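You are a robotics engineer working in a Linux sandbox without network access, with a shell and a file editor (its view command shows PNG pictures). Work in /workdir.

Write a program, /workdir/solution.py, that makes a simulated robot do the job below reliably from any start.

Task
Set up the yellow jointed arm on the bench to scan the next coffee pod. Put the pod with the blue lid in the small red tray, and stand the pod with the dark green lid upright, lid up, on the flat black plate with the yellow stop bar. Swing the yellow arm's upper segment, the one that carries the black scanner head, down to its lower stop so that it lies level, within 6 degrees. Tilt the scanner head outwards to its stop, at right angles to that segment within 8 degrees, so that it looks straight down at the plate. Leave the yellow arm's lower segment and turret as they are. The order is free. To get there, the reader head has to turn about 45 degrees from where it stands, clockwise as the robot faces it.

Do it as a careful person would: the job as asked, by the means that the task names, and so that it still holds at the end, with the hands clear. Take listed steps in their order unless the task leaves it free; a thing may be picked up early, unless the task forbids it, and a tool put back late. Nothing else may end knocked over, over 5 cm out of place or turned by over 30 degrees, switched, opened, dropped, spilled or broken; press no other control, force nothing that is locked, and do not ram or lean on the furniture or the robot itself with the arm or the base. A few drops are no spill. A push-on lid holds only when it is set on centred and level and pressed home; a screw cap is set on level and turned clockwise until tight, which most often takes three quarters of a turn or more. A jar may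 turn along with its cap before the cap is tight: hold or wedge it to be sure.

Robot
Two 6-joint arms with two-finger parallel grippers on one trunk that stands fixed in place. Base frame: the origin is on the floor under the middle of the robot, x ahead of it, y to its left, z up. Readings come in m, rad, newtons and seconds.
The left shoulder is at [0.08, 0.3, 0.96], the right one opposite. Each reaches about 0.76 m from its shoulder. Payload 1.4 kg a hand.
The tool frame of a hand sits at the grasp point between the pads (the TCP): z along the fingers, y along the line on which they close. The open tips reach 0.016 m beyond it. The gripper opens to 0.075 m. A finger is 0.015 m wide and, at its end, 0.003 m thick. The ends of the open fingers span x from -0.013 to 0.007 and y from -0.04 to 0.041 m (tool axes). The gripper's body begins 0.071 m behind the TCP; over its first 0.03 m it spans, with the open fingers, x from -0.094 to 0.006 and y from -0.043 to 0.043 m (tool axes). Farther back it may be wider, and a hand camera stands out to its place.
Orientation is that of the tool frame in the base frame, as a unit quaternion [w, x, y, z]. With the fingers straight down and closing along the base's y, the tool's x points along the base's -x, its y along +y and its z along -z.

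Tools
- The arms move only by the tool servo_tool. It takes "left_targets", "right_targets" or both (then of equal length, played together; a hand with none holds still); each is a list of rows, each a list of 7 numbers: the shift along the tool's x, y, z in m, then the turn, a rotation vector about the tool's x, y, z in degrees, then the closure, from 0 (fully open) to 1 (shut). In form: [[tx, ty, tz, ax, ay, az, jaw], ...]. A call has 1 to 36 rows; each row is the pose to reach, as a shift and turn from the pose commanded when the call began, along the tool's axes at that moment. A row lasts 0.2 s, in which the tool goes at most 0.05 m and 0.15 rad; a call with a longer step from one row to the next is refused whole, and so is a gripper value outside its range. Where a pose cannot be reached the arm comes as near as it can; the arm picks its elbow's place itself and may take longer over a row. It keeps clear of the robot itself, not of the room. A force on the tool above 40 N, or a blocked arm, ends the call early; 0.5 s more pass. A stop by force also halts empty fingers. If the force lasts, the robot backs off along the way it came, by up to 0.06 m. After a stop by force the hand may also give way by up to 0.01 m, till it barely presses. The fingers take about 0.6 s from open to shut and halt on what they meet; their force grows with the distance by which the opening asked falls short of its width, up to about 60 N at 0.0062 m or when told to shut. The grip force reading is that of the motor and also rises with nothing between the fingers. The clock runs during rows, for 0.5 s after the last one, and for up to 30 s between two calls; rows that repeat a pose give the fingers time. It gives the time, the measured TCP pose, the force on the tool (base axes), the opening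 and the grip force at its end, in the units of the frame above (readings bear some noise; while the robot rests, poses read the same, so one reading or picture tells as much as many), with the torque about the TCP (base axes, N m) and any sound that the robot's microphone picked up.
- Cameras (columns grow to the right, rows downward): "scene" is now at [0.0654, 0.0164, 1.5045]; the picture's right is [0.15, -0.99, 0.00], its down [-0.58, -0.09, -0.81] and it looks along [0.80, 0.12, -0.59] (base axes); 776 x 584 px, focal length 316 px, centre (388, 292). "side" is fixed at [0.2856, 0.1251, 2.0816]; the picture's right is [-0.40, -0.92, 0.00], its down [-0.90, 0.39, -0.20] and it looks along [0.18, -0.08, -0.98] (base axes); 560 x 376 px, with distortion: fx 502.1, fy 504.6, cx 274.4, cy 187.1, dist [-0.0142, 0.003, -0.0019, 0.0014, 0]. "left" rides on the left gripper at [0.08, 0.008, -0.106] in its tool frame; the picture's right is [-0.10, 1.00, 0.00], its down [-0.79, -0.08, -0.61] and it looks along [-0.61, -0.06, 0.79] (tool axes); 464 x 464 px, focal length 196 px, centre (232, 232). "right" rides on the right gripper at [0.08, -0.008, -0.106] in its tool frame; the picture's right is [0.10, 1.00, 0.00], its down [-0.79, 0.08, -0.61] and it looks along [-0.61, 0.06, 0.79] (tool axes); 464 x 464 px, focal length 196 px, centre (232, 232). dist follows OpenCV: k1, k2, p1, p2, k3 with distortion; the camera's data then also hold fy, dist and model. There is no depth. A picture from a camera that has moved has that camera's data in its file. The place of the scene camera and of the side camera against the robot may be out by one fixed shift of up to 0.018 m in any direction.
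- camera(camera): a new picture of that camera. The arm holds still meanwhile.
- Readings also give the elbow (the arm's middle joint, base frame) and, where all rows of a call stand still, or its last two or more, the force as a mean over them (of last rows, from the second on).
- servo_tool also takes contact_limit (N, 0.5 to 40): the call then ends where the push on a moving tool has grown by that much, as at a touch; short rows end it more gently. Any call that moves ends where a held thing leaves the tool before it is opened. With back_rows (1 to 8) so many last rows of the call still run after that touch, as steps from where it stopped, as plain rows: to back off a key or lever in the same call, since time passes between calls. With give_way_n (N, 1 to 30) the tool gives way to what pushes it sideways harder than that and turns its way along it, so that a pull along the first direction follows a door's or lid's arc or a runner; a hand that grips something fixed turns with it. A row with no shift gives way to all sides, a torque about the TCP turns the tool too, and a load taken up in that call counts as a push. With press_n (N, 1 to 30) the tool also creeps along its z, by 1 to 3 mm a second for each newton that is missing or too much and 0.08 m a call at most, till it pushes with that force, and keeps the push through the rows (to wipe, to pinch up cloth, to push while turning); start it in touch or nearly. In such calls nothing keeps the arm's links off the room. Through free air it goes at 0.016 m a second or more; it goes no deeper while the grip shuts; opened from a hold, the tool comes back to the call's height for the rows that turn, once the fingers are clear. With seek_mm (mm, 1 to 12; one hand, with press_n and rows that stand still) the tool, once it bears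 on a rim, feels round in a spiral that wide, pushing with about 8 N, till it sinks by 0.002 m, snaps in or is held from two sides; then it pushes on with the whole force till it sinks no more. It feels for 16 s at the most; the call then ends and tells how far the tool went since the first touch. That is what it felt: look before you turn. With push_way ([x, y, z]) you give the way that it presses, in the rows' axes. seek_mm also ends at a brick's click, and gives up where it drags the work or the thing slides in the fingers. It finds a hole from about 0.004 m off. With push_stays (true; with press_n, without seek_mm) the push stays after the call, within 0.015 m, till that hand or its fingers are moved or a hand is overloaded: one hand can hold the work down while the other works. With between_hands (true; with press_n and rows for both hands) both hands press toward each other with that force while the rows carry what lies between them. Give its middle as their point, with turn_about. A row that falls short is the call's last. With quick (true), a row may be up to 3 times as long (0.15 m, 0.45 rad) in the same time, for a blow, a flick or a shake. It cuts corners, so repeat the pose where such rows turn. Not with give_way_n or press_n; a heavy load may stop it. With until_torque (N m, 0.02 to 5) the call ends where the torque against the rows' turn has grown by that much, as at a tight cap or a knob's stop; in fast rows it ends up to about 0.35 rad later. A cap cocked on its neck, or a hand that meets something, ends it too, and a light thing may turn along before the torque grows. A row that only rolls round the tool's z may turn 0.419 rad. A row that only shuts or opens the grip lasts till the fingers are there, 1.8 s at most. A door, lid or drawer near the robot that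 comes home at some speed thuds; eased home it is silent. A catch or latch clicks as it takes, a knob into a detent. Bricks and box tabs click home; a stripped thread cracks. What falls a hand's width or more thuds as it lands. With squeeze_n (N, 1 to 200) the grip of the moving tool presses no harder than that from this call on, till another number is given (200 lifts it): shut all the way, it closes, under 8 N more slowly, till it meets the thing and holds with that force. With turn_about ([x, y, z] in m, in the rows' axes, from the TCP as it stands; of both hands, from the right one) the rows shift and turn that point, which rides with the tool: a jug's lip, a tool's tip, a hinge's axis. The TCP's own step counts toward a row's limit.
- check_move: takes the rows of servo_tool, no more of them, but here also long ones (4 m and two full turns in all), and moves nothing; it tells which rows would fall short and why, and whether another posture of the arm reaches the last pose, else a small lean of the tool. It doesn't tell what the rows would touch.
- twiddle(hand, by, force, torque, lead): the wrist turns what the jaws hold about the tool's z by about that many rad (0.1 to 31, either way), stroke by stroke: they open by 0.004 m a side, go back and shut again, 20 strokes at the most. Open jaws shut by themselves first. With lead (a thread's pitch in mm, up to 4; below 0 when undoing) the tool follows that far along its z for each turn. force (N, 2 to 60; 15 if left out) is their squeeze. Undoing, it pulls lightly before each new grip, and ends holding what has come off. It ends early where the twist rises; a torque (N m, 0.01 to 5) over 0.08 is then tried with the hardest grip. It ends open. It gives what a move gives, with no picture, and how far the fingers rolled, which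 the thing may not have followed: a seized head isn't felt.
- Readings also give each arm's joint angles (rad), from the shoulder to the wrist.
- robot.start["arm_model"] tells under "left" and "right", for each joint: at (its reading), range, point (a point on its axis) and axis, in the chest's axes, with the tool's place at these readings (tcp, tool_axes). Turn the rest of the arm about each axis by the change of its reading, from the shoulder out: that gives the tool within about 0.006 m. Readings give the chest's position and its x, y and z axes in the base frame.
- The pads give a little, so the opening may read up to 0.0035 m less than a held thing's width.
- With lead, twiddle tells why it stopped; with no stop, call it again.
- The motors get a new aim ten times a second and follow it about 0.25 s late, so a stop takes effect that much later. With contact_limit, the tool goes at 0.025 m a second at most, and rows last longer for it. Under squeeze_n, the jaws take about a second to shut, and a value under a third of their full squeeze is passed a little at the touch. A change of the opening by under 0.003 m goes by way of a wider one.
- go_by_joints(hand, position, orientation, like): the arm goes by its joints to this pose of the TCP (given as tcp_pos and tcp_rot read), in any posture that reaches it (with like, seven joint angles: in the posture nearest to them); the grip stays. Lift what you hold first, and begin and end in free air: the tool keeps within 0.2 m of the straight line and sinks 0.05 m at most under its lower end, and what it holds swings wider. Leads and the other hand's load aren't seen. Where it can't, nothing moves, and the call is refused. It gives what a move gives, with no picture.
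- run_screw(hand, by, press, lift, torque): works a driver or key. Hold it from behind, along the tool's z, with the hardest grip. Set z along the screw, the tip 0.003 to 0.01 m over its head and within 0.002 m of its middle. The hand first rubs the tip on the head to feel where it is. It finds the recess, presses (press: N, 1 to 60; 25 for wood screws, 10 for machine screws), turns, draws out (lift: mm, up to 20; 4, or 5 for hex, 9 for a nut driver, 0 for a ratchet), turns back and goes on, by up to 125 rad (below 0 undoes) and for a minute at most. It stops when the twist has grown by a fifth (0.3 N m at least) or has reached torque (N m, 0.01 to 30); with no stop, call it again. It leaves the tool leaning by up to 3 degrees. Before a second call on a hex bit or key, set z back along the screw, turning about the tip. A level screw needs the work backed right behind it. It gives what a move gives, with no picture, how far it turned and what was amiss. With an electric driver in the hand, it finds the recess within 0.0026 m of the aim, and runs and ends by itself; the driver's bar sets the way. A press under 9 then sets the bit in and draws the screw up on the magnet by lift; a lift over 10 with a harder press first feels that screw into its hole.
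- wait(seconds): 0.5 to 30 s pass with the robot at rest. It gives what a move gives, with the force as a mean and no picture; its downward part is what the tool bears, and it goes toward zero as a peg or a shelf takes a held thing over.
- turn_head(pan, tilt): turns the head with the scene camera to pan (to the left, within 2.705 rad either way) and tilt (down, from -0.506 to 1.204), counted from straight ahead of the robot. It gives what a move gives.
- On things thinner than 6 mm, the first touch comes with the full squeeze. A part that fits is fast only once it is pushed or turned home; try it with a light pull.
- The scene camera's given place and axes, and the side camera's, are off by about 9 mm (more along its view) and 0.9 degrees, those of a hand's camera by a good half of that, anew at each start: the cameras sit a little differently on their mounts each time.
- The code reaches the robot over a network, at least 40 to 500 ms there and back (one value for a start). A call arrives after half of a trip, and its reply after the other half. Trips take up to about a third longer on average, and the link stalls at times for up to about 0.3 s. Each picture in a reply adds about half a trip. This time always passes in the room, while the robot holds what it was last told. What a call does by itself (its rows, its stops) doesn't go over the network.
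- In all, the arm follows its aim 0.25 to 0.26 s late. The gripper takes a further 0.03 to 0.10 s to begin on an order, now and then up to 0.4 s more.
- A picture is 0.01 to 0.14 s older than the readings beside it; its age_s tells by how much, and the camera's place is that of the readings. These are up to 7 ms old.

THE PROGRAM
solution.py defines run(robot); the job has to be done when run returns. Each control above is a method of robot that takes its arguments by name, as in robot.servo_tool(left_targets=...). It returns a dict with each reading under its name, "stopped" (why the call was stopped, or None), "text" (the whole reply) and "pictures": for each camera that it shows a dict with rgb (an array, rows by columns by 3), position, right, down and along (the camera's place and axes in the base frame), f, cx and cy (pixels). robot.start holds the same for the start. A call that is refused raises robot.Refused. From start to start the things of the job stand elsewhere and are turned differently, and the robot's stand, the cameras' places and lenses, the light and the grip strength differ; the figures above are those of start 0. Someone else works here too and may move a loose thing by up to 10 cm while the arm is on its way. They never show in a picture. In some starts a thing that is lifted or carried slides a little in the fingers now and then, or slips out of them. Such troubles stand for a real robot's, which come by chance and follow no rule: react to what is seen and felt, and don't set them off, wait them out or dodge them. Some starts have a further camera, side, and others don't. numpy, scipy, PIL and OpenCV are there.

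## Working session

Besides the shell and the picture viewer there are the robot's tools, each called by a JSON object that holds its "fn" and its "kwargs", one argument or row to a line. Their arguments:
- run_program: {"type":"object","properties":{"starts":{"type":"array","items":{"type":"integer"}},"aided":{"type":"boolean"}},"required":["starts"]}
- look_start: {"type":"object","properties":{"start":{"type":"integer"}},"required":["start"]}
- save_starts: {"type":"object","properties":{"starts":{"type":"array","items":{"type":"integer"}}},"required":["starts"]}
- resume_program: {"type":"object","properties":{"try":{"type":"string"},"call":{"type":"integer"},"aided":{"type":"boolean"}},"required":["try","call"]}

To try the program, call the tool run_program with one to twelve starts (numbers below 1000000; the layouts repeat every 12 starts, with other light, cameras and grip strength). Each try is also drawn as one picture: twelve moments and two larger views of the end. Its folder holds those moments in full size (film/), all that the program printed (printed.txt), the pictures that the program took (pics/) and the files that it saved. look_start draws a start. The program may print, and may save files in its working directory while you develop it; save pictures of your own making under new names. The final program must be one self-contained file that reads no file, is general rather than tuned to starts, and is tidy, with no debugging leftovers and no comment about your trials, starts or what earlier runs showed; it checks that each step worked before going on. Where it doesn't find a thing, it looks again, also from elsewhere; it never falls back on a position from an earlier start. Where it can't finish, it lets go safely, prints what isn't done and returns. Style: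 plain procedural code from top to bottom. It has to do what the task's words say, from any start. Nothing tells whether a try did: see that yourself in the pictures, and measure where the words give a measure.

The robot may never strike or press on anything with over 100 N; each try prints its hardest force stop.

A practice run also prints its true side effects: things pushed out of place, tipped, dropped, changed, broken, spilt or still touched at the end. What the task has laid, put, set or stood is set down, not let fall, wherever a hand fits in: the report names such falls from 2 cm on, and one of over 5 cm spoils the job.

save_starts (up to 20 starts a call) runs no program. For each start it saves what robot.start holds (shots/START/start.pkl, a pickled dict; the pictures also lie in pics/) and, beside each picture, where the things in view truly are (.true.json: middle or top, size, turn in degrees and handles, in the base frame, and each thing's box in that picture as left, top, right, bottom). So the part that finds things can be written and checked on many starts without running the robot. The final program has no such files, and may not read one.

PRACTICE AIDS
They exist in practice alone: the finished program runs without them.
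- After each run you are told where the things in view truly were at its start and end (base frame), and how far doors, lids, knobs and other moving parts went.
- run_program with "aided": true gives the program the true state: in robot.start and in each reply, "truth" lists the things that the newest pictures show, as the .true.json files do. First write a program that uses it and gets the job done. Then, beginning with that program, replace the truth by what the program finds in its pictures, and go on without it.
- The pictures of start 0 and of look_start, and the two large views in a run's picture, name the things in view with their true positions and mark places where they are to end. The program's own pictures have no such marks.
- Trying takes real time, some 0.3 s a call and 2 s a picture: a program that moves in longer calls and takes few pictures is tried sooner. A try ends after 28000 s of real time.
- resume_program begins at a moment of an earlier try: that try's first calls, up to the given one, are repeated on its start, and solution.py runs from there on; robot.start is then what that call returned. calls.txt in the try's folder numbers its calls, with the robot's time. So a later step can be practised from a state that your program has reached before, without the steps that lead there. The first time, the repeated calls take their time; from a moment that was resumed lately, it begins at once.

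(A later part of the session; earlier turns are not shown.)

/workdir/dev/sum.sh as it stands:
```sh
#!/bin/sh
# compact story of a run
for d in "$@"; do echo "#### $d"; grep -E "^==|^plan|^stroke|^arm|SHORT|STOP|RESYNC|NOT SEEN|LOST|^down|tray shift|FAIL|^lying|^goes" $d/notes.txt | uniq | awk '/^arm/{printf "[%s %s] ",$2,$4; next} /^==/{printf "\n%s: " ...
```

{"fn": "run_program", "kwargs": {
  "starts": [120,122,125,127,128,130]
}}

```text
start 120: the program ran to its end; ended at 168 s after 167 calls; force stops 0; side effects: none; picture: runs/016_start120/film.png
truly, at the start (base frame, m): rejected decaf pod middle [0.518, 0.14, 0.825], turned 120.0 degrees; reject tray top [0.613, 0.3, 0.805], turned -68.0 degrees; coffee pod middle [0.456, -0.037, 0.822], turned 96.0 degrees; reading nest top [0.512, 0.165, 0.803], turned 90.0 degrees; yellow arm upper segment middle [0.506, -0.02, 1.224], turned to 30.0 degrees (shut 0.0, open 60.0); reader head middle [0.509, 0.124, 1.282], turned to 45.0 degrees (shut 0.0, open 45.0); leak tester lid middle [0.495, 0.45, 0.896], turned to -0.0 degrees (shut 0.0, open 105.0); leak tester catch middle [0.571, 0.45, 0.879], turned to 0.0 degrees (shut 0.0, open 90.0); reject tray middle [0.613, 0.3, 0.827], turned -68.0 degrees; yellow arm turret middle [0.503, -0.13, 0.912], turned to -0.0 degrees (shut 0.0, open -70.0); rear case flap middle [0.443, -0.478, 1.026], turned to 104.0 degrees (shut 0.0, open 150.0); leak test button middle [0.613, 0.5, 0.866], slid to -0.0 (shut 0.0, open 0.004); yellow arm lower segment middle [0.51, -0.108, 1.053], turned to -0.0 degrees (shut 0.0, open -20.0); right case flap middle [0.63, -0.353, 1.032], turned to 98.0 degrees (shut 0.0, open 150.0); shipping case middle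 [0.63, -0.478, 0.886], turned 90.0 degrees; check scale middle [0.522, 0.655, 0.809], turned 90.0 degrees
truly, at the end (base frame, m): rejected decaf pod middle [0.604, 0.291, 0.828], turned 130.0 degrees; reject tray top [0.612, 0.3, 0.805], turned -68.0 degrees; coffee pod middle [0.508, 0.166, 0.825], turned 126.0 degrees; reading nest top [0.512, 0.165, 0.803], turned 90.0 degrees; yellow arm upper segment middle [0.506, -0.008, 1.187], turned to 1.5 degrees (shut 0.0, open 60.0); reader head middle [0.509, 0.167, 1.161], turned to 0.6 degrees (shut 0.0, open 45.0); rear case flap middle [0.443, -0.478, 1.026], turned to 104.0 degrees (shut 0.0, open 150.0); leak tester lid middle [0.495, 0.45, 0.896], turned to -0.0 degrees (shut 0.0, open 105.0); yellow arm turret middle [0.503, -0.13, 0.912], turned to -0.0 degrees (shut 0.0, open -70.0); yellow arm lower segment middle [0.51, -0.108, 1.053], turned to 0.3 degrees (shut 0.0, open -20.0); leak tester catch middle [0.571, 0.45, 0.879], turned to 0.0 degrees (shut 0.0, open 90.0); right case flap middle [0.63, -0.353, 1.032], turned to 98.0 degrees (shut 0.0, open 150.0); reject tray middle [0.612, 0.301, 0.827], turned -68.0 degrees; leak test button middle [0.613, 0.5, 0.866], slid to -0.0 (shut 0.0, open 0.004); read button middle [0.601, -0.17, 0.84], slid to -0.0 (shut 0.0, open 0.004); shipping case middle [0.63, -0.478, 0.886], turned 90.0 degrees
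truly, parts that move: yellow arm upper segment turns from 0 (shut) to 60 (open) degrees: 30 at the start, -0 to 30 on the way, 1.5 at the end; reader head turns from 0 (shut) to 45 (open) degrees: 45 at the start, 0.6 to 45 on the way, 0.6 at the end; leak tester lid turns from 0 (shut) to 105 (open) degrees: -0 at the start, -0 to -0 on the way, -0 at the end; leak tester catch turns from 0 (shut) to 90 (open) degrees: 0 at the start, 0 to 0 on the way, 0 at the end; yellow arm turret turns from 0 (shut) to -70 (open) degrees: -0 at the start, -0.1 to -0 on the way, -0 at the end; rear case flap turns from 0 (shut) to 150 (open) degrees: 104 at the start, 104 to 104 on the way, 104 at the end; leak test button slides from 0 (shut) to 4 (open) mm: -0 at the start, -0 to -0 on the way, -0 at the end; yellow arm lower segment turns from 0 (shut) to -20 (open) degrees: -0 at the start, -0 to 0.3 on the way, 0.3 at the end
Done.

start 122: the program ran to its end; ended at 194 s after 187 calls; force stops 0; side effects: none; picture: runs/016_start122/film.png
truly, at the start (base frame, m): rejected decaf pod middle [0.585, 0.094, 0.825], turned 37.0 degrees; reject tray top [0.57, 0.2, 0.803], turned 90.0 degrees; coffee pod middle [0.635, -0.102, 0.822], turned 97.0 degrees; reading nest top [0.562, 0.065, 0.803], turned 90.0 degrees; yellow arm upper segment middle [0.556, -0.12, 1.224], turned to 30.0 degrees (shut 0.0, open 60.0); reader head middle [0.559, 0.024, 1.282], turned to 45.0 degrees (shut 0.0, open 45.0); leak tester lid middle [0.545, 0.35, 0.896], turned to -0.0 degrees (shut 0.0, open 105.0); yellow arm turret middle [0.553, -0.23, 0.912], turned to -0.0 degrees (shut 0.0, open -70.0); reject tray middle [0.57, 0.2, 0.825], turned 90.0 degrees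; leak tester catch middle [0.621, 0.35, 0.879], turned to 0.0 degrees (shut 0.0, open 90.0); yellow arm lower segment middle [0.56, -0.208, 1.053], turned to -0.0 degrees (shut 0.0, open -20.0); read button middle [0.651, -0.27, 0.84], slid to -0.0 (shut 0.0, open 0.004); leak test button middle [0.663, 0.4, 0.866], slid to -0.0 (shut 0.0, open 0.004); check scale middle [0.572, 0.555, 0.809], turned 90.0 degrees; rear case flap middle [0.493, -0.578, 1.026], turned to 104.0 degrees (shut 0.0, open 150.0); right case flap middle [0.68, -0.453, 1.032], turned to 98.0 degrees (shut 0.0, open 150.0)
truly, at the end (base frame, m): rejected decaf pod middle [0.565, 0.203, 0.826], turned 135.0 degrees; reject tray top [0.57, 0.2, 0.803], turned 90.0 degrees; coffee pod middle [0.542, 0.049, 0.825], turned 117.0 degrees; reading nest top [0.562, 0.065, 0.803], turned 90.0 degrees; yellow arm upper segment middle [0.556, -0.108, 1.189], turned to 2.9 degrees (shut 0.0, open 60.0); reader head middle [0.559, 0.069, 1.167], turned to -2.5 degrees (shut 0.0, open 45.0); leak tester lid middle [0.545, 0.35, 0.896], turned to -0.0 degrees (shut 0.0, open 105.0); yellow arm turret middle [0.553, -0.23, 0.912], turned to -0.0 degrees (shut 0.0, open -70.0); yellow arm lower segment middle [0.56, -0.208, 1.053], turned to 0.3 degrees (shut 0.0, open -20.0); rear case flap middle [0.493, -0.578, 1.026], turned to 104.0 degrees (shut 0.0, open 150.0); leak tester catch middle [0.621, 0.35, 0.879], turned to 0.0 degrees (shut 0.0, open 90.0); reject tray middle [0.57, 0.2, 0.825], turned 90.0 degrees; check scale middle [0.572, 0.555, 0.809], turned 90.0 degrees; leak test button middle [0.663, 0.4, 0.866], slid to -0.0 (shut 0.0, open 0.004); read button middle [0.651, -0.27, 0.84],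 slid to -0.0 (shut 0.0, open 0.004)
truly, parts that move: yellow arm upper segment turns from 0 (shut) to 60 (open) degrees: 30 at the start, -0 to 30 on the way, 2.9 at the end; reader head turns from 0 (shut) to 45 (open) degrees: 45 at the start, -2.5 to 45 on the way, -2.5 at the end; leak tester lid turns from 0 (shut) to 105 (open) degrees: -0 at the start, -0 to -0 on the way, -0 at the end; yellow arm turret turns from 0 (shut) to -70 (open) degrees: -0 at the start, -0.2 to -0 on the way, -0 at the end; leak tester catch turns from 0 (shut) to 90 (open) degrees: 0 at the start, 0 to 0 on the way, 0 at the end; yellow arm lower segment turns from 0 (shut) to -20 (open) degrees: -0 at the start, -0 to 0.3 on the way, 0.3 at the end; read button slides from 0 (shut) to 4 (open) mm: -0 at the start, -0 to -0 on the way, -0 at the end; leak test button slides from 0 (shut) to 4 (open) mm: -0 at the start, -0 to -0 on the way, -0 at the end
Done.

start 125: the program ran to its end; ended at 236 s after 195 calls; force stops 0; side effects: none; picture: runs/016_start125/film.png
truly, at the start (base frame, m): rejected decaf pod middle [0.544, 0.049, 0.825], turned -34.0 degrees; reject tray top [0.618, 0.189, 0.805], turned 110.0 degrees; coffee pod middle [0.623, -0.067, 0.822], turned 155.0 degrees; reading nest top [0.562, 0.065, 0.803], turned 90.0 degrees; yellow arm upper segment middle [0.556, -0.12, 1.224], turned to 30.0 degrees (shut 0.0, open 60.0); reader head middle [0.559, 0.024, 1.282], turned to 45.0 degrees (shut 0.0, open 45.0); leak tester lid middle [0.545, 0.35, 0.896], turned to -0.0 degrees (shut 0.0, open 105.0); yellow arm turret middle [0.553, -0.23, 0.912], turned to -0.0 degrees (shut 0.0, open -70.0); leak tester catch middle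 [0.621, 0.35, 0.879], turned to 0.0 degrees (shut 0.0, open 90.0); yellow arm lower segment middle [0.56, -0.208, 1.053], turned to -0.0 degrees (shut 0.0, open -20.0); reject tray middle [0.618, 0.189, 0.827], turned 110.0 degrees; leak test button middle [0.663, 0.4, 0.866], slid to -0.0 (shut 0.0, open 0.004); check scale middle [0.572, 0.555, 0.809], turned 90.0 degrees; rear case flap middle [0.493, -0.578, 1.026], turned to 104.0 degrees (shut 0.0, open 150.0); right case flap middle [0.68, -0.453, 1.032], turned to 98.0 degrees (shut 0.0, open 150.0); shipping case middle [0.68, -0.578, 0.886], turned 90.0 degrees
truly, at the end (base frame, m): rejected decaf pod middle [0.594, 0.18, 0.828], turned -27.0 degrees; reject tray top [0.613, 0.189, 0.805], turned 108.0 degrees; coffee pod middle [0.543, 0.05, 0.825], turned 155.0 degrees; reading nest top [0.562, 0.065, 0.803], turned 90.0 degrees; yellow arm upper segment middle [0.556, -0.108, 1.185], turned to 0.1 degrees (shut 0.0, open 60.0); reader head middle [0.559, 0.069, 1.154], turned to -3.2 degrees (shut 0.0, open 45.0); leak tester lid middle [0.545, 0.35, 0.896], turned to -0.0 degrees (shut 0.0, open 105.0); yellow arm turret middle [0.553, -0.23, 0.912], turned to -0.0 degrees (shut 0.0, open -70.0); yellow arm lower segment middle [0.56, -0.207, 1.053], turned to 0.5 degrees (shut 0.0, open -20.0); rear case flap middle [0.493, -0.578, 1.026], turned to 104.0 degrees (shut 0.0, open 150.0); leak tester catch middle [0.621, 0.35, 0.879], turned to 0.0 degrees (shut 0.0, open 90.0); reject tray middle [0.613, 0.19, 0.827], turned 108.0 degrees; leak test button middle [0.663, 0.4, 0.866], slid to -0.0 (shut 0.0, open 0.004); check scale middle [0.572, 0.555, 0.809], turned 90.0 degrees; read button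 middle [0.651, -0.27, 0.84], slid to -0.0 (shut 0.0, open 0.004); right case flap middle [0.68, -0.453, 1.032], turned to 98.0 degrees (shut 0.0, open 150.0)
truly, parts that move: yellow arm upper segment turns from 0 (shut) to 60 (open) degrees: 30 at the start, -0 to 30 on the way, 0.1 at the end; reader head turns from 0 (shut) to 45 (open) degrees: 45 at the start, -3.2 to 45 on the way, -3.2 at the end; leak tester lid turns from 0 (shut) to 105 (open) degrees: -0 at the start, -0 to -0 on the way, -0 at the end; yellow arm turret turns from 0 (shut) to -70 (open) degrees: -0 at the start, -0.2 to -0 on the way, -0 at the end; leak tester catch turns from 0 (shut) to 90 (open) degrees: 0 at the start, 0 to 0 on the way, 0 at the end; yellow arm lower segment turns from 0 (shut) to -20 (open) degrees: -0 at the start, -0 to 0.5 on the way, 0.5 at the end; leak test button slides from 0 (shut) to 4 (open) mm: -0 at the start, -0 to -0 on the way, -0 at the end; rear case flap turns from 0 (shut) to 150 (open) degrees: 104 at the start, 104 to 104 on the way, 104 at the end
Done.

start 127: the program ran to its end; ended at 179 s after 181 calls; force stops 0; side effects: none; picture: runs/016_start127/film.png
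truly, at the start (base frame, m): rejected decaf pod middle [0.538, 0.025, 0.825], turned 4.0 degrees; reject tray top [0.608, 0.125, 0.805], turned -92.0 degrees; coffee pod middle [0.624, -0.09, 0.822], turned -83.0 degrees; reading nest top [0.612, 0.015, 0.803], turned 90.0 degrees; yellow arm upper segment middle [0.606, -0.17, 1.224], turned to 30.0 degrees (shut 0.0, open 60.0); reader head middle [0.609, -0.026, 1.282], turned to 45.0 degrees (shut 0.0, open 45.0); leak tester lid middle [0.595, 0.3, 0.896], turned to -0.0 degrees (shut 0.0, open 105.0); yellow arm turret middle [0.603, -0.28, 0.912], turned to -0.0 degrees (shut 0.0, open -70.0); leak tester catch middle [0.671, 0.3, 0.879], turned to 0.0 degrees (shut 0.0, open 90.0); yellow arm lower segment middle [0.61, -0.258, 1.053], turned to -0.0 degrees (shut 0.0, open -20.0); reject tray middle [0.608, 0.126, 0.827], turned -92.0 degrees; read button middle [0.701, -0.32, 0.84], slid to -0.0 (shut 0.0, open 0.004); check scale middle [0.622, 0.505, 0.809], turned 90.0 degrees; leak test button middle [0.713, 0.35, 0.866], slid to -0.0 (shut 0.0, open 0.004); stacker clamp knob middle [0.321, 0.595, 1.067], turned to 0.0 degrees (shut 0.0, open 120.0); rear case flap middle [0.543, -0.628, 1.026], turned to 104.0 degrees (shut 0.0, open 150.0)
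truly, at the end (base frame, m): rejected decaf pod middle [0.581, 0.126, 0.828], turned 14.0 degrees; reject tray top [0.605, 0.126, 0.805], turned -92.0 degrees; coffee pod middle [0.612, 0.015, 0.825], turned -83.0 degrees; reading nest top [0.612, 0.015, 0.803], turned 90.0 degrees; yellow arm upper segment middle [0.606, -0.158, 1.188], turned to 2.3 degrees (shut 0.0, open 60.0); reader head middle [0.609, 0.019, 1.164], turned to -2.3 degrees (shut 0.0, open 45.0); stacker clamp knob middle [0.321, 0.595, 1.067], turned to 0.0 degrees (shut 0.0, open 120.0); leak tester lid middle [0.595, 0.3, 0.896], turned to -0.0 degrees (shut 0.0, open 105.0); yellow arm turret middle [0.603, -0.28, 0.912], turned to -0.1 degrees (shut 0.0, open -70.0); yellow arm lower segment middle [0.61, -0.258, 1.053], turned to 0.3 degrees (shut 0.0, open -20.0); rear case flap middle [0.543, -0.628, 1.026], turned to 104.0 degrees (shut 0.0, open 150.0); leak tester catch middle [0.671, 0.3, 0.879], turned to 0.0 degrees (shut 0.0, open 90.0); reject tray middle [0.605, 0.126, 0.827], turned -92.0 degrees; check scale middle [0.622, 0.505, 0.809], turned 90.0 degrees; side guide middle [0.278, 0.746, 1.147], slid to 0.0 (shut 0.0, open 0.04)
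truly, parts that move: yellow arm upper segment turns from 0 (shut) to 60 (open) degrees: 30 at the start, -0 to 30 on the way, 2.3 at the end; reader head turns from 0 (shut) to 45 (open) degrees: 45 at the start, -2.3 to 45 on the way, -2.3 at the end; leak tester lid turns from 0 (shut) to 105 (open) degrees: -0 at the start, -0 to -0 on the way, -0 at the end; yellow arm turret turns from 0 (shut) to -70 (open) degrees: -0 at the start, -0.2 to -0 on the way, -0.1 at the end; leak tester catch turns from 0 (shut) to 90 (open) degrees: 0 at the start, 0 to 0 on the way, 0 at the end; yellow arm lower segment turns from 0 (shut) to -20 (open) degrees: -0 at the start, -0 to 0.3 on the way, 0.3 at the end; read button slides from 0 (shut) to 4 (open) mm: -0 at the start, -0 to -0 on the way, -0 at the end; leak test button slides from 0 (shut) to 4 (open) mm: -0 at the start, -0 to -0 on the way, -0 at the end
Done.

start 128: the program ran to its end; ended at 215 s after 182 calls; force stops 0; side effects: none; picture: runs/016_start128/film.png
truly, at the start (base frame, m): rejected decaf pod middle [0.55, 0.036, 0.825], turned 76.0 degrees; reject tray top [0.603, 0.19, 0.805], turned 97.0 degrees; coffee pod middle [0.507, -0.057, 0.822], turned 111.0 degrees; reading nest top [0.562, 0.065, 0.803], turned 90.0 degrees; yellow arm upper segment middle [0.556, -0.12, 1.224], turned to 30.0 degrees (shut 0.0, open 60.0); reader head middle [0.559, 0.024, 1.282], turned to 45.0 degrees (shut 0.0, open 45.0); leak tester lid middle [0.545, 0.35, 0.896], turned to -0.0 degrees (shut 0.0, open 105.0); yellow arm turret middle [0.553, -0.23, 0.912], turned to -0.0 degrees (shut 0.0, open -70.0); leak tester catch middle [0.621, 0.35, 0.879], turned to 0.0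 degrees (shut 0.0, open 90.0); reject tray middle [0.603, 0.191, 0.827], turned 97.0 degrees; yellow arm lower segment middle [0.56, -0.208, 1.053], turned to -0.0 degrees (shut 0.0, open -20.0); read button middle [0.651, -0.27, 0.84], slid to -0.0 (shut 0.0, open 0.004); leak test button middle [0.663, 0.4, 0.866], slid to -0.0 (shut 0.0, open 0.004); check scale middle [0.572, 0.555, 0.809], turned 90.0 degrees; rear case flap middle [0.493, -0.578, 1.026], turned to 104.0 degrees (shut 0.0, open 150.0); right case flap middle [0.68, -0.453, 1.032], turned to 98.0 degrees (shut 0.0, open 150.0)
truly, at the end (base frame, m): rejected decaf pod middle [0.604, 0.193, 0.828], turned 75.0 degrees; reject tray top [0.602, 0.192, 0.805], turned 97.0 degrees; coffee pod middle [0.54, 0.046, 0.825], turned 114.0 degrees; reading nest top [0.562, 0.065, 0.803], turned 90.0 degrees; yellow arm upper segment middle [0.556, -0.108, 1.187], turned to 1.6 degrees (shut 0.0, open 60.0); reader head middle [0.559, 0.067, 1.161], turned to -0.6 degrees (shut 0.0, open 45.0); leak tester lid middle [0.545, 0.35, 0.896], turned to -0.0 degrees (shut 0.0, open 105.0); yellow arm turret middle [0.553, -0.23, 0.912], turned to 0.0 degrees (shut 0.0, open -70.0); yellow arm lower segment middle [0.56, -0.208, 1.053], turned to 0.3 degrees (shut 0.0, open -20.0); rear case flap middle [0.493, -0.578, 1.026], turned to 104.0 degrees (shut 0.0, open 150.0); leak tester catch middle [0.621, 0.35, 0.879], turned to 0.0 degrees (shut 0.0, open 90.0); reject tray middle [0.602, 0.192, 0.827], turned 97.0 degrees; check scale middle [0.572, 0.555, 0.809], turned 90.0 degrees; leak test button middle [0.663, 0.4, 0.866], slid to -0.0 (shut 0.0, open 0.004); right case flap middle [0.68, -0.453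, 1.032], turned to 98.0 degrees (shut 0.0, open 150.0)
truly, parts that move: yellow arm upper segment turns from 0 (shut) to 60 (open) degrees: 30 at the start, -0 to 30 on the way, 1.6 at the end; reader head turns from 0 (shut) to 45 (open) degrees: 45 at the start, -0.6 to 45 on the way, -0.6 at the end; leak tester lid turns from 0 (shut) to 105 (open) degrees: -0 at the start, -0 to -0 on the way, -0 at the end; yellow arm turret turns from 0 (shut) to -70 (open) degrees: -0 at the start, -0.1 to -0 on the way, 0 at the end; leak tester catch turns from 0 (shut) to 90 (open) degrees: 0 at the start, 0 to 0 on the way, 0 at the end; yellow arm lower segment turns from 0 (shut) to -20 (open) degrees: -0 at the start, -0 to 0.3 on the way, 0.3 at the end; read button slides from 0 (shut) to 4 (open) mm: -0 at the start, -0 to -0 on the way, -0 at the end; leak test button slides from 0 (shut) to 4 (open) mm: -0 at the start, -0 to -0 on the way, -0 at the end
Done.

start 130: the program ran to its end; ended at 255 s after 212 calls; force stops 0; side effects: none; picture: runs/016_start130/film.png
truly, at the start (base frame, m): rejected decaf pod middle [0.584, 0.142, 0.825], turned 144.0 degrees; reject tray top [0.57, 0.25, 0.803], turned 90.0 degrees; coffee pod middle [0.595, -0.081, 0.822], turned -66.0 degrees; reading nest top [0.562, 0.115, 0.803], turned 90.0 degrees; yellow arm upper segment middle [0.556, -0.07, 1.224], turned to 30.0 degrees (shut 0.0, open 60.0); reader head middle [0.559, 0.074, 1.282], turned to 45.0 degrees (shut 0.0, open 45.0); leak tester lid middle [0.545, 0.4, 0.896], turned to -0.0 degrees (shut 0.0, open 105.0); reject tray middle [0.57, 0.25, 0.825], turned 90.0 degrees; yellow arm turret middle [0.553, -0.18, 0.912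], turned to -0.0 degrees (shut 0.0, open -70.0); leak tester catch middle [0.621, 0.4, 0.879], turned to 0.0 degrees (shut 0.0, open 90.0); read button middle [0.651, -0.22, 0.84], slid to -0.0 (shut 0.0, open 0.004); yellow arm lower segment middle [0.56, -0.158, 1.053], turned to -0.0 degrees (shut 0.0, open -20.0); rear case flap middle [0.493, -0.528, 1.026], turned to 104.0 degrees (shut 0.0, open 150.0); leak test button middle [0.663, 0.45, 0.866], slid to -0.0 (shut 0.0, open 0.004); right case flap middle [0.68, -0.403, 1.032], turned to 98.0 degrees (shut 0.0, open 150.0); check scale middle [0.572, 0.605, 0.809], turned 90.0 degrees
truly, at the end (base frame, m): rejected decaf pod middle [0.565, 0.255, 0.826], turned -98.0 degrees; reject tray top [0.57, 0.25, 0.803], turned 90.0 degrees; coffee pod middle [0.562, 0.116, 0.825], turned -14.0 degrees; reading nest top [0.562, 0.115, 0.803], turned 90.0 degrees; yellow arm upper segment middle [0.556, -0.058, 1.188], turned to 1.8 degrees (shut 0.0, open 60.0); reader head middle [0.559, 0.117, 1.162], turned to 0.8 degrees (shut 0.0, open 45.0); rear case flap middle [0.493, -0.528, 1.026], turned to 104.0 degrees (shut 0.0, open 150.0); leak tester lid middle [0.545, 0.4, 0.896], turned to -0.0 degrees (shut 0.0, open 105.0); reject tray middle [0.57, 0.25, 0.825], turned 90.0 degrees; yellow arm turret middle [0.553, -0.18, 0.912], turned to 0.0 degrees (shut 0.0, open -70.0); yellow arm lower segment middle [0.56, -0.158, 1.053], turned to 0.3 degrees (shut 0.0, open -20.0); leak tester catch middle [0.621, 0.4, 0.879], turned to 0.0 degrees (shut 0.0, open 90.0); stacker clamp knob middle [0.271, 0.695, 1.067], turned to 0.0 degrees (shut 0.0, open 120.0); right case flap middle [0.68, -0.403, 1.032],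 turned to 98.0 degrees (shut 0.0, open 150.0); leak test button middle [0.663, 0.45, 0.866], slid to -0.0 (shut 0.0, open 0.004)
truly, parts that move: yellow arm upper segment turns from 0 (shut) to 60 (open) degrees: 30 at the start, -0 to 30 on the way, 1.8 at the end; reader head turns from 0 (shut) to 45 (open) degrees: 45 at the start, -3.9 to 45 on the way, 0.8 at the end; leak tester lid turns from 0 (shut) to 105 (open) degrees: -0 at the start, -0 to -0 on the way, -0 at the end; yellow arm turret turns from 0 (shut) to -70 (open) degrees: -0 at the start, -0.7 to -0 on the way, 0 at the end; leak tester catch turns from 0 (shut) to 90 (open) degrees: 0 at the start, 0 to 0 on the way, 0 at the end; read button slides from 0 (shut) to 4 (open) mm: -0 at the start, -0 to -0 on the way, -0 at the end; yellow arm lower segment turns from 0 (shut) to -20 (open) degrees: -0 at the start, -0 to 0.4 on the way, 0.3 at the end; rear case flap turns from 0 (shut) to 150 (open) degrees: 104 at the start, 104 to 104 on the way, 104 at the end
Done.
```

```bash
cd /workdir && dev/sum.sh runs/016_*
```

```text
#### runs/016_start120
[29.9 43.5] 
blue: left 30  -30 -30 17 7 True | tray red 52.3359 59 | down [3 -0 4] | [29.9 43.8] 
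green: left 35  -60 -50 17 17 True | down [-0 -0 0] | [29.9 43.3] 
segment: stroke ('right', (10, 90, 0.12)) 0.0148 | stroke ('right', (10, 90, 0.12)) 0.0163 | [-0.2 44.0] 
head: stroke ('right', (20, 116)) 0.033 | [1.3 -0.4] goes {'blue': 1, 'green': 1, 'segment': 1, 'head': 1} | 
#### runs/016_start122
[29.7 43.5] 
blue: left 35  -60 50 14 9 True | left 35  -50 50 9 9 True | tray [0 -0 0] | down [0 -0 0] | [29.6 43.5] 
green: right 40  0 30 17 17 True | right 35  10 20 17 17 True | down [0 -0 -0] | [29.7 43.3] 
segment: stroke ('right', (10, 90, 0.12)) 0.0164 | [-0.5 43.7] 
head: stroke ('right', (20, 116)) 0.033 | [2.3 3.3] 
head: stroke ('right', (20, 112)) 0.0275 | [2.2 -4.2] goes {'blue': 1, 'green': 1, 'segment': 1, 'head': 2} | 
#### runs/016_start125
[30.0 43.1] 
blue: left 25  -40 -30 15 11 True | tray [-1 2 0] | down [3 -0 3] | [29.8 43.2] 
green: right 35  20 20 17 17 True | right 40  30 30 17 17 True | down [1 0 0] | [29.9 43.3] 
segment: stroke ('right', (10, 90, 0.12)) 0.0163 | [-0.3 43.6] 
head: stroke ('right', (20, 116)) 0.033 | [-0.0 4.8] 
head: stroke ('right', (20, 112)) 0.0275 | [-0.3 -4.9] goes {'blue': 1, 'green': 1, 'segment': 1, 'head': 2} | 
#### runs/016_start127
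[30.4 43.1] 
blue: left 30  -60 -50 9 9 True | tray [-0 -0 0] | down [1 -0 1] | [30.2 43.0] 
green: right 45  30 30 17 17 True | down [1 -0 0] | [30.2 43.1] 
segment: stroke ('right', (10, 90, 0.12)) 0.0161 | play right 2 [-0 0 -0] 0.0 STOP stopped in row 2 (right hand): the arm | [0.2 43.6] 
head: stroke ('right', (20, 116)) 0.033 | [2.4 -3.6] goes {'blue': 1, 'green': 1, 'segment': 1, 'head': 1} | 
#### runs/016_start128
[30.0 44.3] 
blue: left 30  -30 -30 17 6 True | tray [-2 -0 0] | down [1 -0 1] | [30.0 44.2] 
green: left 35  -30 -30 17 17 True | NOT SEEN True | [30.0 44.0] 
green: left 45  -50 -50 17 17 True | down [-0 -0 0] | [30.0 44.0] 
segment: stroke ('right', (10, 90, 0.12)) 0.0143 | stroke ('right', (10, 90, 0.12)) 0.0157 | play right 2 [-0 0 -0] 0.0 STOP stopped in row 2 (right hand): the arm | [-0.1 43.7] 
head: stroke ('right', (20, 116)) 0.033 | [1.3 -1.3] goes {'blue': 1, 'green': 2, 'segment': 1, 'head': 1} | 
#### runs/016_start130
[29.7 44.4] 
blue: left 35  -60 60 15 14 True | tray [-0 0 0] | down [2 1 6] | [29.7 44.3] 
green: left 55  -70 -20 9 17 True | down [0 0 1] | [29.7 44.2] 
segment: stroke ('right', (10, 90, 0.12)) 0.0128 | stroke ('right', (10, 90, 0.12)) 0.0158 | play right 2 [0 0 0] 0.0002 STOP stopped in row 2 (right hand): the ar | SHORT row 3 (row 3: the arm is stretched; short by 0.005 m and 0.0 rad | [-0.4 42.5] 
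head: stroke ('right', (20, 116)) 0.033 | [1.2 -5.6] 
head: stroke ('left', (20, 112)) 0.0275 | [1.3 -0.1] goes {'blue': 1, 'green': 1, 'segment': 1, 'head': 2} | 
```

```bash
cd /workdir && ls src dev runs | head -100 && cat build.sh && wc -l src/*.py && cat src/a_head.py src/b_vis.py src/c_shapes.py
```

```text
dev:
base0.py
bundle.py
bundle2.py
calib.pkl
calib.py
cell.py
ed.py
fing.py
fing2.py
h1.py
h2.py
kin.py
lib.py
m1.py
m2.py
m3.py
mov.py
q1.py
q2.py
q3.py
s1.py
s2.py
s3.py
s4.py
s5.py
s6.py
s7.py
s8.py
strokes.py
sum.sh
t1.py
t2.py
t3.py
tie.py
util.py
vis.py
z_drop.py
z_res.py
z_slip.py

runs:
002_start3
003_start4
003_start8
004_start3
005_start3
006_start0
006_start10
006_start2
006_start7
007_start0
008_start0
009_start24
009_start25
009_start29
009_start30
009_start33
009_start35
010_start38
010_start39
010_start40
010_start43
010_start44
010_start46
011_start2
012_start2
013_start2
014_start2
015_start1
015_start10
015_start4
015_start7
016_start120
016_start122
016_start125
016_start127
016_start128
016_start130

src:
a_head.py
b_vis.py
c_shapes.py
d_move.py
e_room.py
f_look.py
g_pods.py
h_arm.py
x_run.py
y_debug.py
#!/bin/sh
cd /workdir; cat src/[a-y]_*.py > solution.py; python -m pyflakes solution.py 2>/dev/null; python -c "import ast;ast.parse(open('solution.py').read())"; wc -l solution.py
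   44 src/a_head.py
  146 src/b_vis.py
  145 src/c_shapes.py
  111 src/d_move.py
  101 src/e_room.py
  283 src/f_look.py
  247 src/g_pods.py
  119 src/h_arm.py
   56 src/x_run.py
   19 src/y_debug.py
 1271 total
"""Swap the pods in the scanning cell and fold the yellow arm out over the plate.

Places are kept in the cell's frame: origin on the floor under the yellow arm's turret, x away from the
robot, y from the turret to the plate. Each picture is tied to that frame by matching the cell's edges.
"""
import re

import cv2
import numpy as np
from scipy.spatial.transform import Rotation as Rot

X, Y, Z = np.eye(3)
LIGHT, YELLOW, RED, RIM, EITHER = range(5)
SIDE = {"left": 1.0, "right": -1.0}
OPEN = 0.075
BENCH = 0.8
POD_HEIGHT, POD_RADIUS, LID_RADIUS, FOOT_RADIUS = 0.045, 0.025, 0.0219, 0.0185
PLATE, PLATE_HALF = np.array([0.0, 0.295, BENCH + 0.003]), np.array([0.094, 0.067])
TRAY_HALF, TRAY_FLOOR, TRAY_RIM = np.array([0.085, 0.055]), BENCH + 0.005, BENCH + 0.051
SHOULDER_HUB = np.array([0.0, 0.0, BENCH + 0.13])
LOWER = np.array([0.0, np.sin(np.radians(10)), np.cos(np.radians(10))])
ELBOW_HUB = SHOULDER_HUB + 0.26 * LOWER


def unit(v):
    v = np.asarray(v, float)
    return v / np.maximum(np.linalg.norm(v, axis=-1, keepdims=True), 1e-12)


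def turn(axis, degrees):
    return cv2.Rodrigues(np.asarray(axis, float) * np.radians(degrees))[0]


def spin(vector):
    return cv2.Rodrigues(np.asarray(vector, float))[0]


def aim(heading, tilt, roll=0.0):
    """Tool axes: fingers down, then tilted forward, then swung to the heading."""
    return turn(Z, heading) @ turn(Y, -tilt) @ np.diag([-1.0, 1.0, -1.0]) @ turn(Z, roll)


def grid(*axes):
    return np.stack(np.meshgrid(*axes, indexing="ij"), -1).reshape(-1, len(axes)).astype(float)


# ---- Pictures and edge matching. An outline's rows: point, tangent, way in which the picture rises, channel.
# In the channel EITHER the picture may rise or fall.

def make_view(picture):
    rgb = np.asarray(picture["rgb"], np.float32)
    r, g, b = rgb[..., 0], rgb[..., 1], rgb[..., 2]
    gain = 120 / (cv2.GaussianBlur(rgb.mean(2), (0, 0), 12) + 30)
    light = 16 * np.sqrt(rgb.mean(2) + 4)
    maps = [light, gain * (np.minimum(r, g) - b), gain * (r - g), 16 * np.sqrt(r + 4), light]
    return {"rgb": rgb, "maps": maps, "slopes": {}, "hidden": np.zeros(r.shape, np.float32), "f": float(picture["f"]),
            "mid": np.array([picture["cx"], picture["cy"]]) - 0.5, "pos": np.array(picture["position"], float),
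            "axes": np.array([picture["right"], picture["down"], picture["along"]], float).T}


def project(view, points):
    local = (np.asarray(points, float) - view["pos"]) @ view["axes"]
    depth = local[..., 2:]
    return np.where(depth > 0.02, view["mid"] + view["f"] * local[..., :2] / np.maximum(depth, 0.02), -1e4)


def on_level(view, uv, height):
    """The points at this height that the pixels show."""
    rays = np.c_[(uv - view["mid"]) / view["f"], np.ones(len(uv))] @ view["axes"].T
    return view["pos"] + rays * ((height - view["pos"][2]) / np.minimum(rays[:, 2:], -1e-3))


def sample(image, uv):
    flat = uv.reshape(-1, 2).astype(np.float32)
    padded = np.concatenate([flat, np.zeros((1024 - len(flat) % 1024, 2), np.float32)]).reshape(-1, 1024, 2)
    out = cv2.remap(image, padded, None, cv2.INTER_LINEAR, borderMode=cv2.BORDER_REPLICATE)
    return out.reshape((-1,) + image.shape[2:])[:len(flat)].reshape(uv.shape[:-1] + image.shape[2:])


def in_sight(view, uv):
    rows, cols = view["hidden"].shape
    return (uv > 3).all(-1) & (uv[..., 0] < cols - 4) & (uv[..., 1] < rows - 4) & (sample(view["hidden"], uv) < 0.5)


def hide(view, points):
    """Mark the part of the picture that a convex body with these corners covers."""
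    uv = project(view, points)
    uv = uv[uv[:, 0] > -5e3].astype(np.int32)
    if len(uv) > 2:
        cv2.fillConvexPoly(view["hidden"], cv2.convexHull(uv), 1.0)


def line(a, b, count, rising, channel=LIGHT):
    a, b = np.asarray(a, float), np.asarray(b, float)
    points = a + (b - a) * np.linspace(0, 1, count)[:, None]
    return np.c_[points, np.tile(np.r_[unit(b - a), rising, channel], (count, 1))]


def arc(centre, u, v, radius, degrees, sign=1, channel=LIGHT):
    a = np.radians(np.asarray(degrees, float))[:, None]
    out = np.cos(a) * u + np.sin(a) * v
    return np.c_[centre + radius * out, np.cos(a) * v - np.sin(a) * u, sign * out, np.full(len(a), channel)]


def displaced(points, centre, moves):
    """The points after each move: a shift, and a rotation vector about the centre."""
    moves = np.atleast_2d(moves)
    return (points - centre) @ Rot.from_rotvec(-moves[:, 3:]).as_matrix() + centre + moves[:, None, :3]


def corrected(view, centre, move):
    """The view to which things in their own place look as the moved ones look to this one."""
    back = spin(-move[3:])
    return dict(view, pos=back @ (view["pos"] - centre - move[:3]) + centre, axes=back @ view["axes"])


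def edge_pixels(view, outline, centre, moves):
    p = outline[:, :3]
    uv, ahead, aside = (project(view, displaced(q, centre, moves))
                        for q in (p, p + 1e-3 * outline[:, 3:6], p + 1e-3 * outline[:, 6:9]))
    normal = unit(ahead - uv)[..., ::-1] * [-1, 1]
    return uv, normal * np.sign(((aside - uv) * normal).sum(-1, keepdims=True))


def edge_scores(view, outline, centre, moves, blur):
    """Mean edge strength along the outline, from 0 to 1, for each of the moves."""
    if len(moves) > 1000:
        return np.concatenate([edge_scores(view, outline, centre, moves[k:k + 1000], blur) for k in range(0, len(moves), 1000)])
    if blur not in view["slopes"]:
        soft = [cv2.GaussianBlur(m, (0, 0), blur) for m in view["maps"]]
        view["slopes"][blur] = [np.dstack(np.gradient(m)[::-1]) * np.float32(2.5 * np.hypot(blur, 0.8)) for m in soft]
    uv, normal = edge_pixels(view, outline, centre, moves)
    score = np.zeros(uv.shape[:2])
    for channel in np.unique(outline[:, 9]).astype(int):
        own = outline[:, 9] == channel
        slope = sample(view["slopes"][blur][channel], uv[:, own])
        size = np.linalg.norm(slope, axis=-1)
        agree = np.maximum((slope * normal[:, own]).sum(-1) / (size + 1e-6), -1 if channel == EITHER else 0) ** 2
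        score[:, own] = agree * agree * agree * size / (size + 12.0)
    return (score * in_sight(view, uv)).mean(1)


def edge_offsets(view, outline, uv, normal, reach):
    """How far along its normal each outline pixel is from an edge, and whether it has one."""
    steps = np.arange(-reach - 1, reach + 1.01, 0.25)
    at = (uv[:, None, None] + steps[None, :, None, None] * normal[:, None, None]
          + np.array([-1.0, 0, 1])[None, None, :, None] * (normal[:, ::-1] * [-1, 1])[:, None, None])
    profile = np.zeros(at.shape[:2])
    for channel in np.unique(outline[:, 9]).astype(int):
        own = outline[:, 9] == channel
        profile[own] = sample(view["maps"][channel], at[own]).mean(2)
    rise, steps = profile[:, 8:] - profile[:, :-8], steps[4:-4]
    rise = np.where(outline[:, 9:] == EITHER, np.abs(rise), rise)
    best = np.argmax(rise * np.exp(-0.5 * (steps / reach) ** 2), 1)
    rows, inner = np.arange(len(best)), np.clip(best, 2, len(steps) - 3)
    lo, top, hi = rise[rows, inner - 2], rise[rows, inner], rise[rows, inner + 2]
    offset = steps[inner] + 0.5 * np.clip(0.5 * (hi - lo) / np.maximum(2 * top - lo - hi, 1e-3), -1, 1)
    return offset, (top > 7) & (best == inner) & in_sight(view, uv)


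def refine(view, outline, centre, draw, spread, reaches=(4, 3, 2, 2), noise=1.5):
    """Settle the move spread @ draw on the nearest edges."""
    for reach in reaches:
        move = spread @ draw
        uv, normal = (a[0] for a in edge_pixels(view, outline, centre, move))
        offset, found = edge_offsets(view, outline, uv, normal, reach)
        nudged = project(view, displaced(outline[:, :3], centre, move + 1e-5 * np.eye(6)))
        slopes = ((nudged - uv) * normal).sum(-1).T / 1e-5 @ spread
        step = np.zeros(len(draw))
        for _ in range(4):
            weight = found / (1 + ((offset - slopes @ step) / (0.3 * reach)) ** 2) / noise ** 2
            info = slopes.T @ (slopes * weight[:, None]) + np.eye(len(draw))
            step = np.linalg.solve(info, slopes.T @ (weight * offset) - draw)
        draw = draw + step
    hits = found & (np.abs(offset - slopes @ step) < 1.0)
    return {"move": spread @ draw, "cov": spread @ np.linalg.solve(info, spread.T), "hits": hits,
            "seen": in_sight(view, uv), "merit": hits.sum() - 0.5 * draw @ draw}


def match(view, outline, centre, spread, tries=2000, blurs=(4.0, 2.5, 1.5), noise=1.5):
    """The move that lays the outline on the picture's edges; spread is a root of its covariance."""
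    rng = np.random.default_rng(0)
    size = spread.shape[1]
    draws = np.r_[np.zeros((1, size)), rng.normal(size=(tries, size))]
    for blur, width in zip(blurs, (0.35, 0.18, 0.09)):
        score = edge_scores(view, outline, centre, draws @ spread.T, blur) * np.exp(-0.004 * (draws ** 2).sum(1))
        best = draws[np.argsort(-score)[:tries // 60]]
        draws = np.r_[best, np.repeat(best, 25, 0) + width * rng.normal(size=(25 * len(best), size))]
    fits = [refine(view, outline, centre, draw, spread, noise=noise) for draw in [np.zeros(size), *best[:16:3]]]
    return max(fits, key=lambda fit: fit["merit"])


# ---- The shapes of the cell and of the hand.

def wrist_hub(lift):
    return ELBOW_HUB + turn(X, lift) @ [0.0, 0.25, 0.0]


def bar_sides(start, along, half_x, half_n, ends, eye, count, sign, channel):
    """The two long silhouette edges, seen from eye, of a bar that lies in the yellow arm's plane."""
    across = np.cross(X, along)
    corners = [start + sx * half_x * X + sn * half_n * across for sx in (1, -1) for sn in (1, -1)]
    side = unit(np.cross(along, start - eye))
    order = np.argsort([unit(np.cross(along, c - eye)) @ np.cross(along, side) for c in corners])
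    return [line(corners[k] + ends[0] * along, corners[k] + ends[1] * along, count, s * sign * side, channel)
            for k, s in ((order[0], -1), (order[-1], 1))]


def segment_outline(start, along, half_x, half_n, panel, first, ends, eye):
    """A yellow segment's silhouette, but for its dull underside, and the black panel on its near face."""
    across, face = np.cross(X, along), start - half_x * X
    parts = [edge for edge in bar_sides(start, along, half_x, half_n, ends, eye, 10, -1, YELLOW)
             if edge[0, 0] < 0 or (edge[0, :3] - start) @ across * across[2] > -0.5 * half_n]
    if unit(eye - face - 0.12 * along)[0] < -0.25:
        parts += [line(face + s * panel * across + ends[0] * along, face + s * panel * across + ends[1] * along, 12, s * across, YELLOW)
                  for s in (1, -1)]
        parts += [line(face + first * along + 0.005 * across, face + first * along - 0.005 * across, 4, -along, YELLOW)]
    return parts


def base_outline(eye):
    """The parts of the cell that stay put: plate, stop bar, foot, turret and lower segment."""
    y, z, half = PLATE[1], BENCH, PLATE_HALF[1]
    parts = segment_outline(SHOULDER_HUB, LOWER, 0.0193, 0.0221, 0.0134, 0.0437, (0.065, 0.195), eye)
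    for s in (1, -1):
        edge = z + 0.003 * (s * (eye[1] - y) < half)
        parts += [line([-0.07, y + s * half, edge], [0.088, y + s * half, edge], 12, s * Y)]
    foot = z + 0.006 * (eye[1] < 0.069)
    turret = arc([0, 0, z + 0.064], X, Y, 0.0416, np.degrees(np.arctan2(eye[1], eye[0])) + np.arange(-60, 61, 12), channel=YELLOW)
    turret[:, 6:9] = Z
    return np.concatenate(parts + [
        line([0.0938, y - 0.06, z + 0.003], [0.0938, y + 0.06, z + 0.003], 10, X),
        line([-0.0912, y - 0.04, z + 0.0165], [-0.0912, y + 0.04, z + 0.0165], 7, -X, YELLOW),
        line([-0.0985, y - 0.06, z + 0.003], [-0.0985, y + 0.06, z + 0.003], 7, X, YELLOW),
        line([-0.0685, -0.06, z], [-0.0685, 0.06, z], 8, -X),
        line([-0.06, 0.069, foot], [0.115, 0.069, foot], 12, Y), turret])


def upper_outline(lift, eye):
    along, across = turn(X, lift) @ Y, turn(X, lift) @ Z
    parts = segment_outline(ELBOW_HUB, along, 0.0166, 0.0168, 0.0103, 0.0374, (0.055, 0.18), eye)
    if (eye - ELBOW_HUB) @ across < -0.06:
        under = ELBOW_HUB + 0.0162 * X - 0.0157 * across
        return np.concatenate(parts + [line(under + 0.055 * along, under + 0.17 * along, 12, X)])
    return np.concatenate(parts + [arc(wrist_hub(lift) - 0.0233 * X, along, across, 0.0126, range(-40, 200, 24), channel=YELLOW)])


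def head_outline(lift, fold, eye):
    """The scanner head's dark window where the eye sees that, else its sides and its end."""
    along = turn(X, lift - fold) @ -Z
    across, end = np.cross(X, along), wrist_hub(lift) - 0.019 * X + 0.0703 * along
    window = wrist_hub(lift) + 0.0755 * along
    if unit(eye - window) @ along > 0.25:
        return np.concatenate([line(window + s * u - 0.8 * v, window + s * u + 0.8 * v, 8, s * unit(u))
                               for s in (1, -1) for u, v in ((0.0148 * X, 0.0158 * across), (0.0158 * across, 0.0148 * X))])
    return np.concatenate(bar_sides(wrist_hub(lift), along, 0.019, 0.0204, (0.045, 0.068), eye, 6, 1, LIGHT)
                          + [line(end - 0.014 * across, end + 0.014 * across, 6, along)])


def lid_outline(top):
    return arc(top, X, Y, LID_RADIUS, range(0, 360, 15), channel=RIM)


def pod_outline(pod, eye):
    """A pod's silhouette, however it lies, and its lid where that shows."""
    up = pod["axes"][:, 2]
    side = unit(np.cross(up, eye - pod["centre"]))
    near, top, foot = np.cross(side, up), pod["centre"] + POD_HEIGHT / 2 * up, pod["centre"] - POD_HEIGHT / 2 * up
    parts = [line(foot + s * FOOT_RADIUS * side + 0.003 * up, top + s * 0.0213 * side - 0.011 * up, 9, s * side, EITHER) for s in (1, -1)]
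    for end, out, radius in ((top - 0.0012 * up, up, POD_RADIUS), (foot, -up, FOOT_RADIUS - 0.001)):
        parts += [arc(end, near, side, radius, np.arange(-64, 65, 16) + 180 * ((eye - end) @ out > 0), channel=EITHER)]
    if unit(eye - top) @ up < 0.25:
        return np.concatenate(parts)
    outline = np.concatenate(parts)
    rays = eye - outline[:, :3]
    in_lid_plane = outline[:, :3] + rays * ((top - outline[:, :3]) @ up / (rays @ up))[:, None]
    clear = (np.linalg.norm(in_lid_plane - top, axis=1) > POD_RADIUS + 0.001) | ((top - outline[:, :3]) @ up < 0.002)
    return np.r_[outline[clear], arc(top, near, side, LID_RADIUS, range(0, 360, 20), channel=RIM)]


def tray_outline(tray, eye):
    centre, axes = tray
    parts = []
    for k in (0, 1):
        for s in (1, -1):
            out, along = s * axes[:, k], 0.8 * TRAY_HALF[1 - k] * axes[:, 1 - k]
            middle = centre + TRAY_HALF[k] * out
            middle = middle + 0.002 * (Z - out) if unit(eye - middle) @ out > 0.15 else middle + (TRAY_RIM - BENCH) * Z
            parts += [line(middle - along, middle + along, 12, -out, RED)]
    return np.concatenate(parts)


def finger_outline(side):
    """The open fingers as the hand's own camera sees them, in the tool frame."""
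    parts = [line([0.007, side * 0.008, -0.0601], [0.007, side * 0.022, -0.0601], 5, Z)]
    for s in (1, -1):
        parts += [line([0.007, s * 0.0398, 0.01], [0.007, s * 0.0428, -0.006], 5, s * Y),
                  line([0.007, s * 0.0443, -0.012], [0.007, s * 0.0586, -0.045], 10, s * Y),
                  line([0.007, s * 0.0596, -0.05], [0.007, s * 0.061, -0.059], 4, s * Y),
                  line([-0.016, s * 0.0374, 0.008], [-0.042, s * 0.0388, -0.023], 10, -s * Y),
                  line([0.007, s * 0.0385, 0.016], [0.007, s * 0.0395, 0.016], 3, Z)]
    return np.concatenate(parts)


FINGER = np.array([[0.005, 0.002, 0.014], [-0.011, 0.002, 0.014], [0.004, 0.003, 0.0], [-0.02, 0.003, 0.0],
                   [0.004, 0.011, -0.02], [-0.034, 0.009, -0.02], [0.004, 0.02, -0.04], [-0.05, 0.018, -0.04],
                   [0.004, 0.024, -0.058], [-0.045, 0.024, -0.058], [-0.092, 0.024, -0.058],
                   [0.004, 0.024, -0.07], [-0.092, 0.024, -0.07]])
BODY = np.array([[x, y, z, 0.006] for x in (0.0, -0.045, -0.088) for y in (-0.04, 0.0, 0.04) for z in (-0.077, -0.09)]
                + [[-0.045, 0, z, 0.032] for z in (-0.115, -0.14, -0.17)]
                + [[0.02, 0, -0.115, 0.009], [0.05, 0, -0.115, 0.011], [0.088, 0, -0.116, 0.022]])


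def arm_posture(hand, pos, rot):
    """For a TCP pose in the base frame: spheres along the arm, the reach to spare (m), and each joint's place and axis."""
    wrist = pos + rot @ [-0.0446, 0.0, -0.166]
    foot = np.array([0.06, 0.3 * SIDE[hand], 0.96])
    out = unit((wrist - foot) * [1, 1, 0])
    pitch_axis, tool = np.array([-out[1], out[0], 0.0]), rot[:, 2]
    sideways = tool @ pitch_axis
    link = unit(tool - sideways * pitch_axis)
    yaw_axis = (link @ out) * Z - link[2] * out
    shoulder, knuckle = foot + 0.02 * out, wrist - 0.074 * link
    far = np.linalg.norm(knuckle - shoulder)
    along = (knuckle - shoulder) / far
    near = np.clip((far ** 2 + 0.264 ** 2 - 0.252 ** 2) / (2 * far), 0, 0.264)
    elbow = shoulder + near * along + np.sqrt(0.264 ** 2 - near ** 2) * ((along @ out) * Z - along[2] * out)
    forearm = knuckle - elbow
    pitch = np.arctan2(link @ out, -link[2]) - np.arctan2(forearm @ out, -forearm[2]) + 0.24
    roll = np.arccos(np.clip(-rot[:, 0] @ yaw_axis, -1, 1))
    lean = np.arctan2((elbow - shoulder) @ out, (elbow - shoulder)[2])
    angles = min(1.53 - abs(pitch), 1.4 - abs(np.arcsin(np.clip(sideways, -1, 1))), 2.05 - roll, 1.3 + lean, out[0])
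    centres = np.r_[[wrist + 0.06 * yaw_axis, wrist - 0.035 * link], knuckle - np.linspace(0, 1, 6)[:, None] * forearm]
    joints = [(foot, Z), (shoulder, pitch_axis), (elbow, pitch_axis), (knuckle, pitch_axis), (wrist, yaw_axis), (wrist, tool)]
    return np.c_[centres, [0.04, 0.04, 0.04, 0.035, 0.035, 0.04, 0.045, 0.05]], min(0.511 - far, far - 0.12, 0.1 * angles), joints
```

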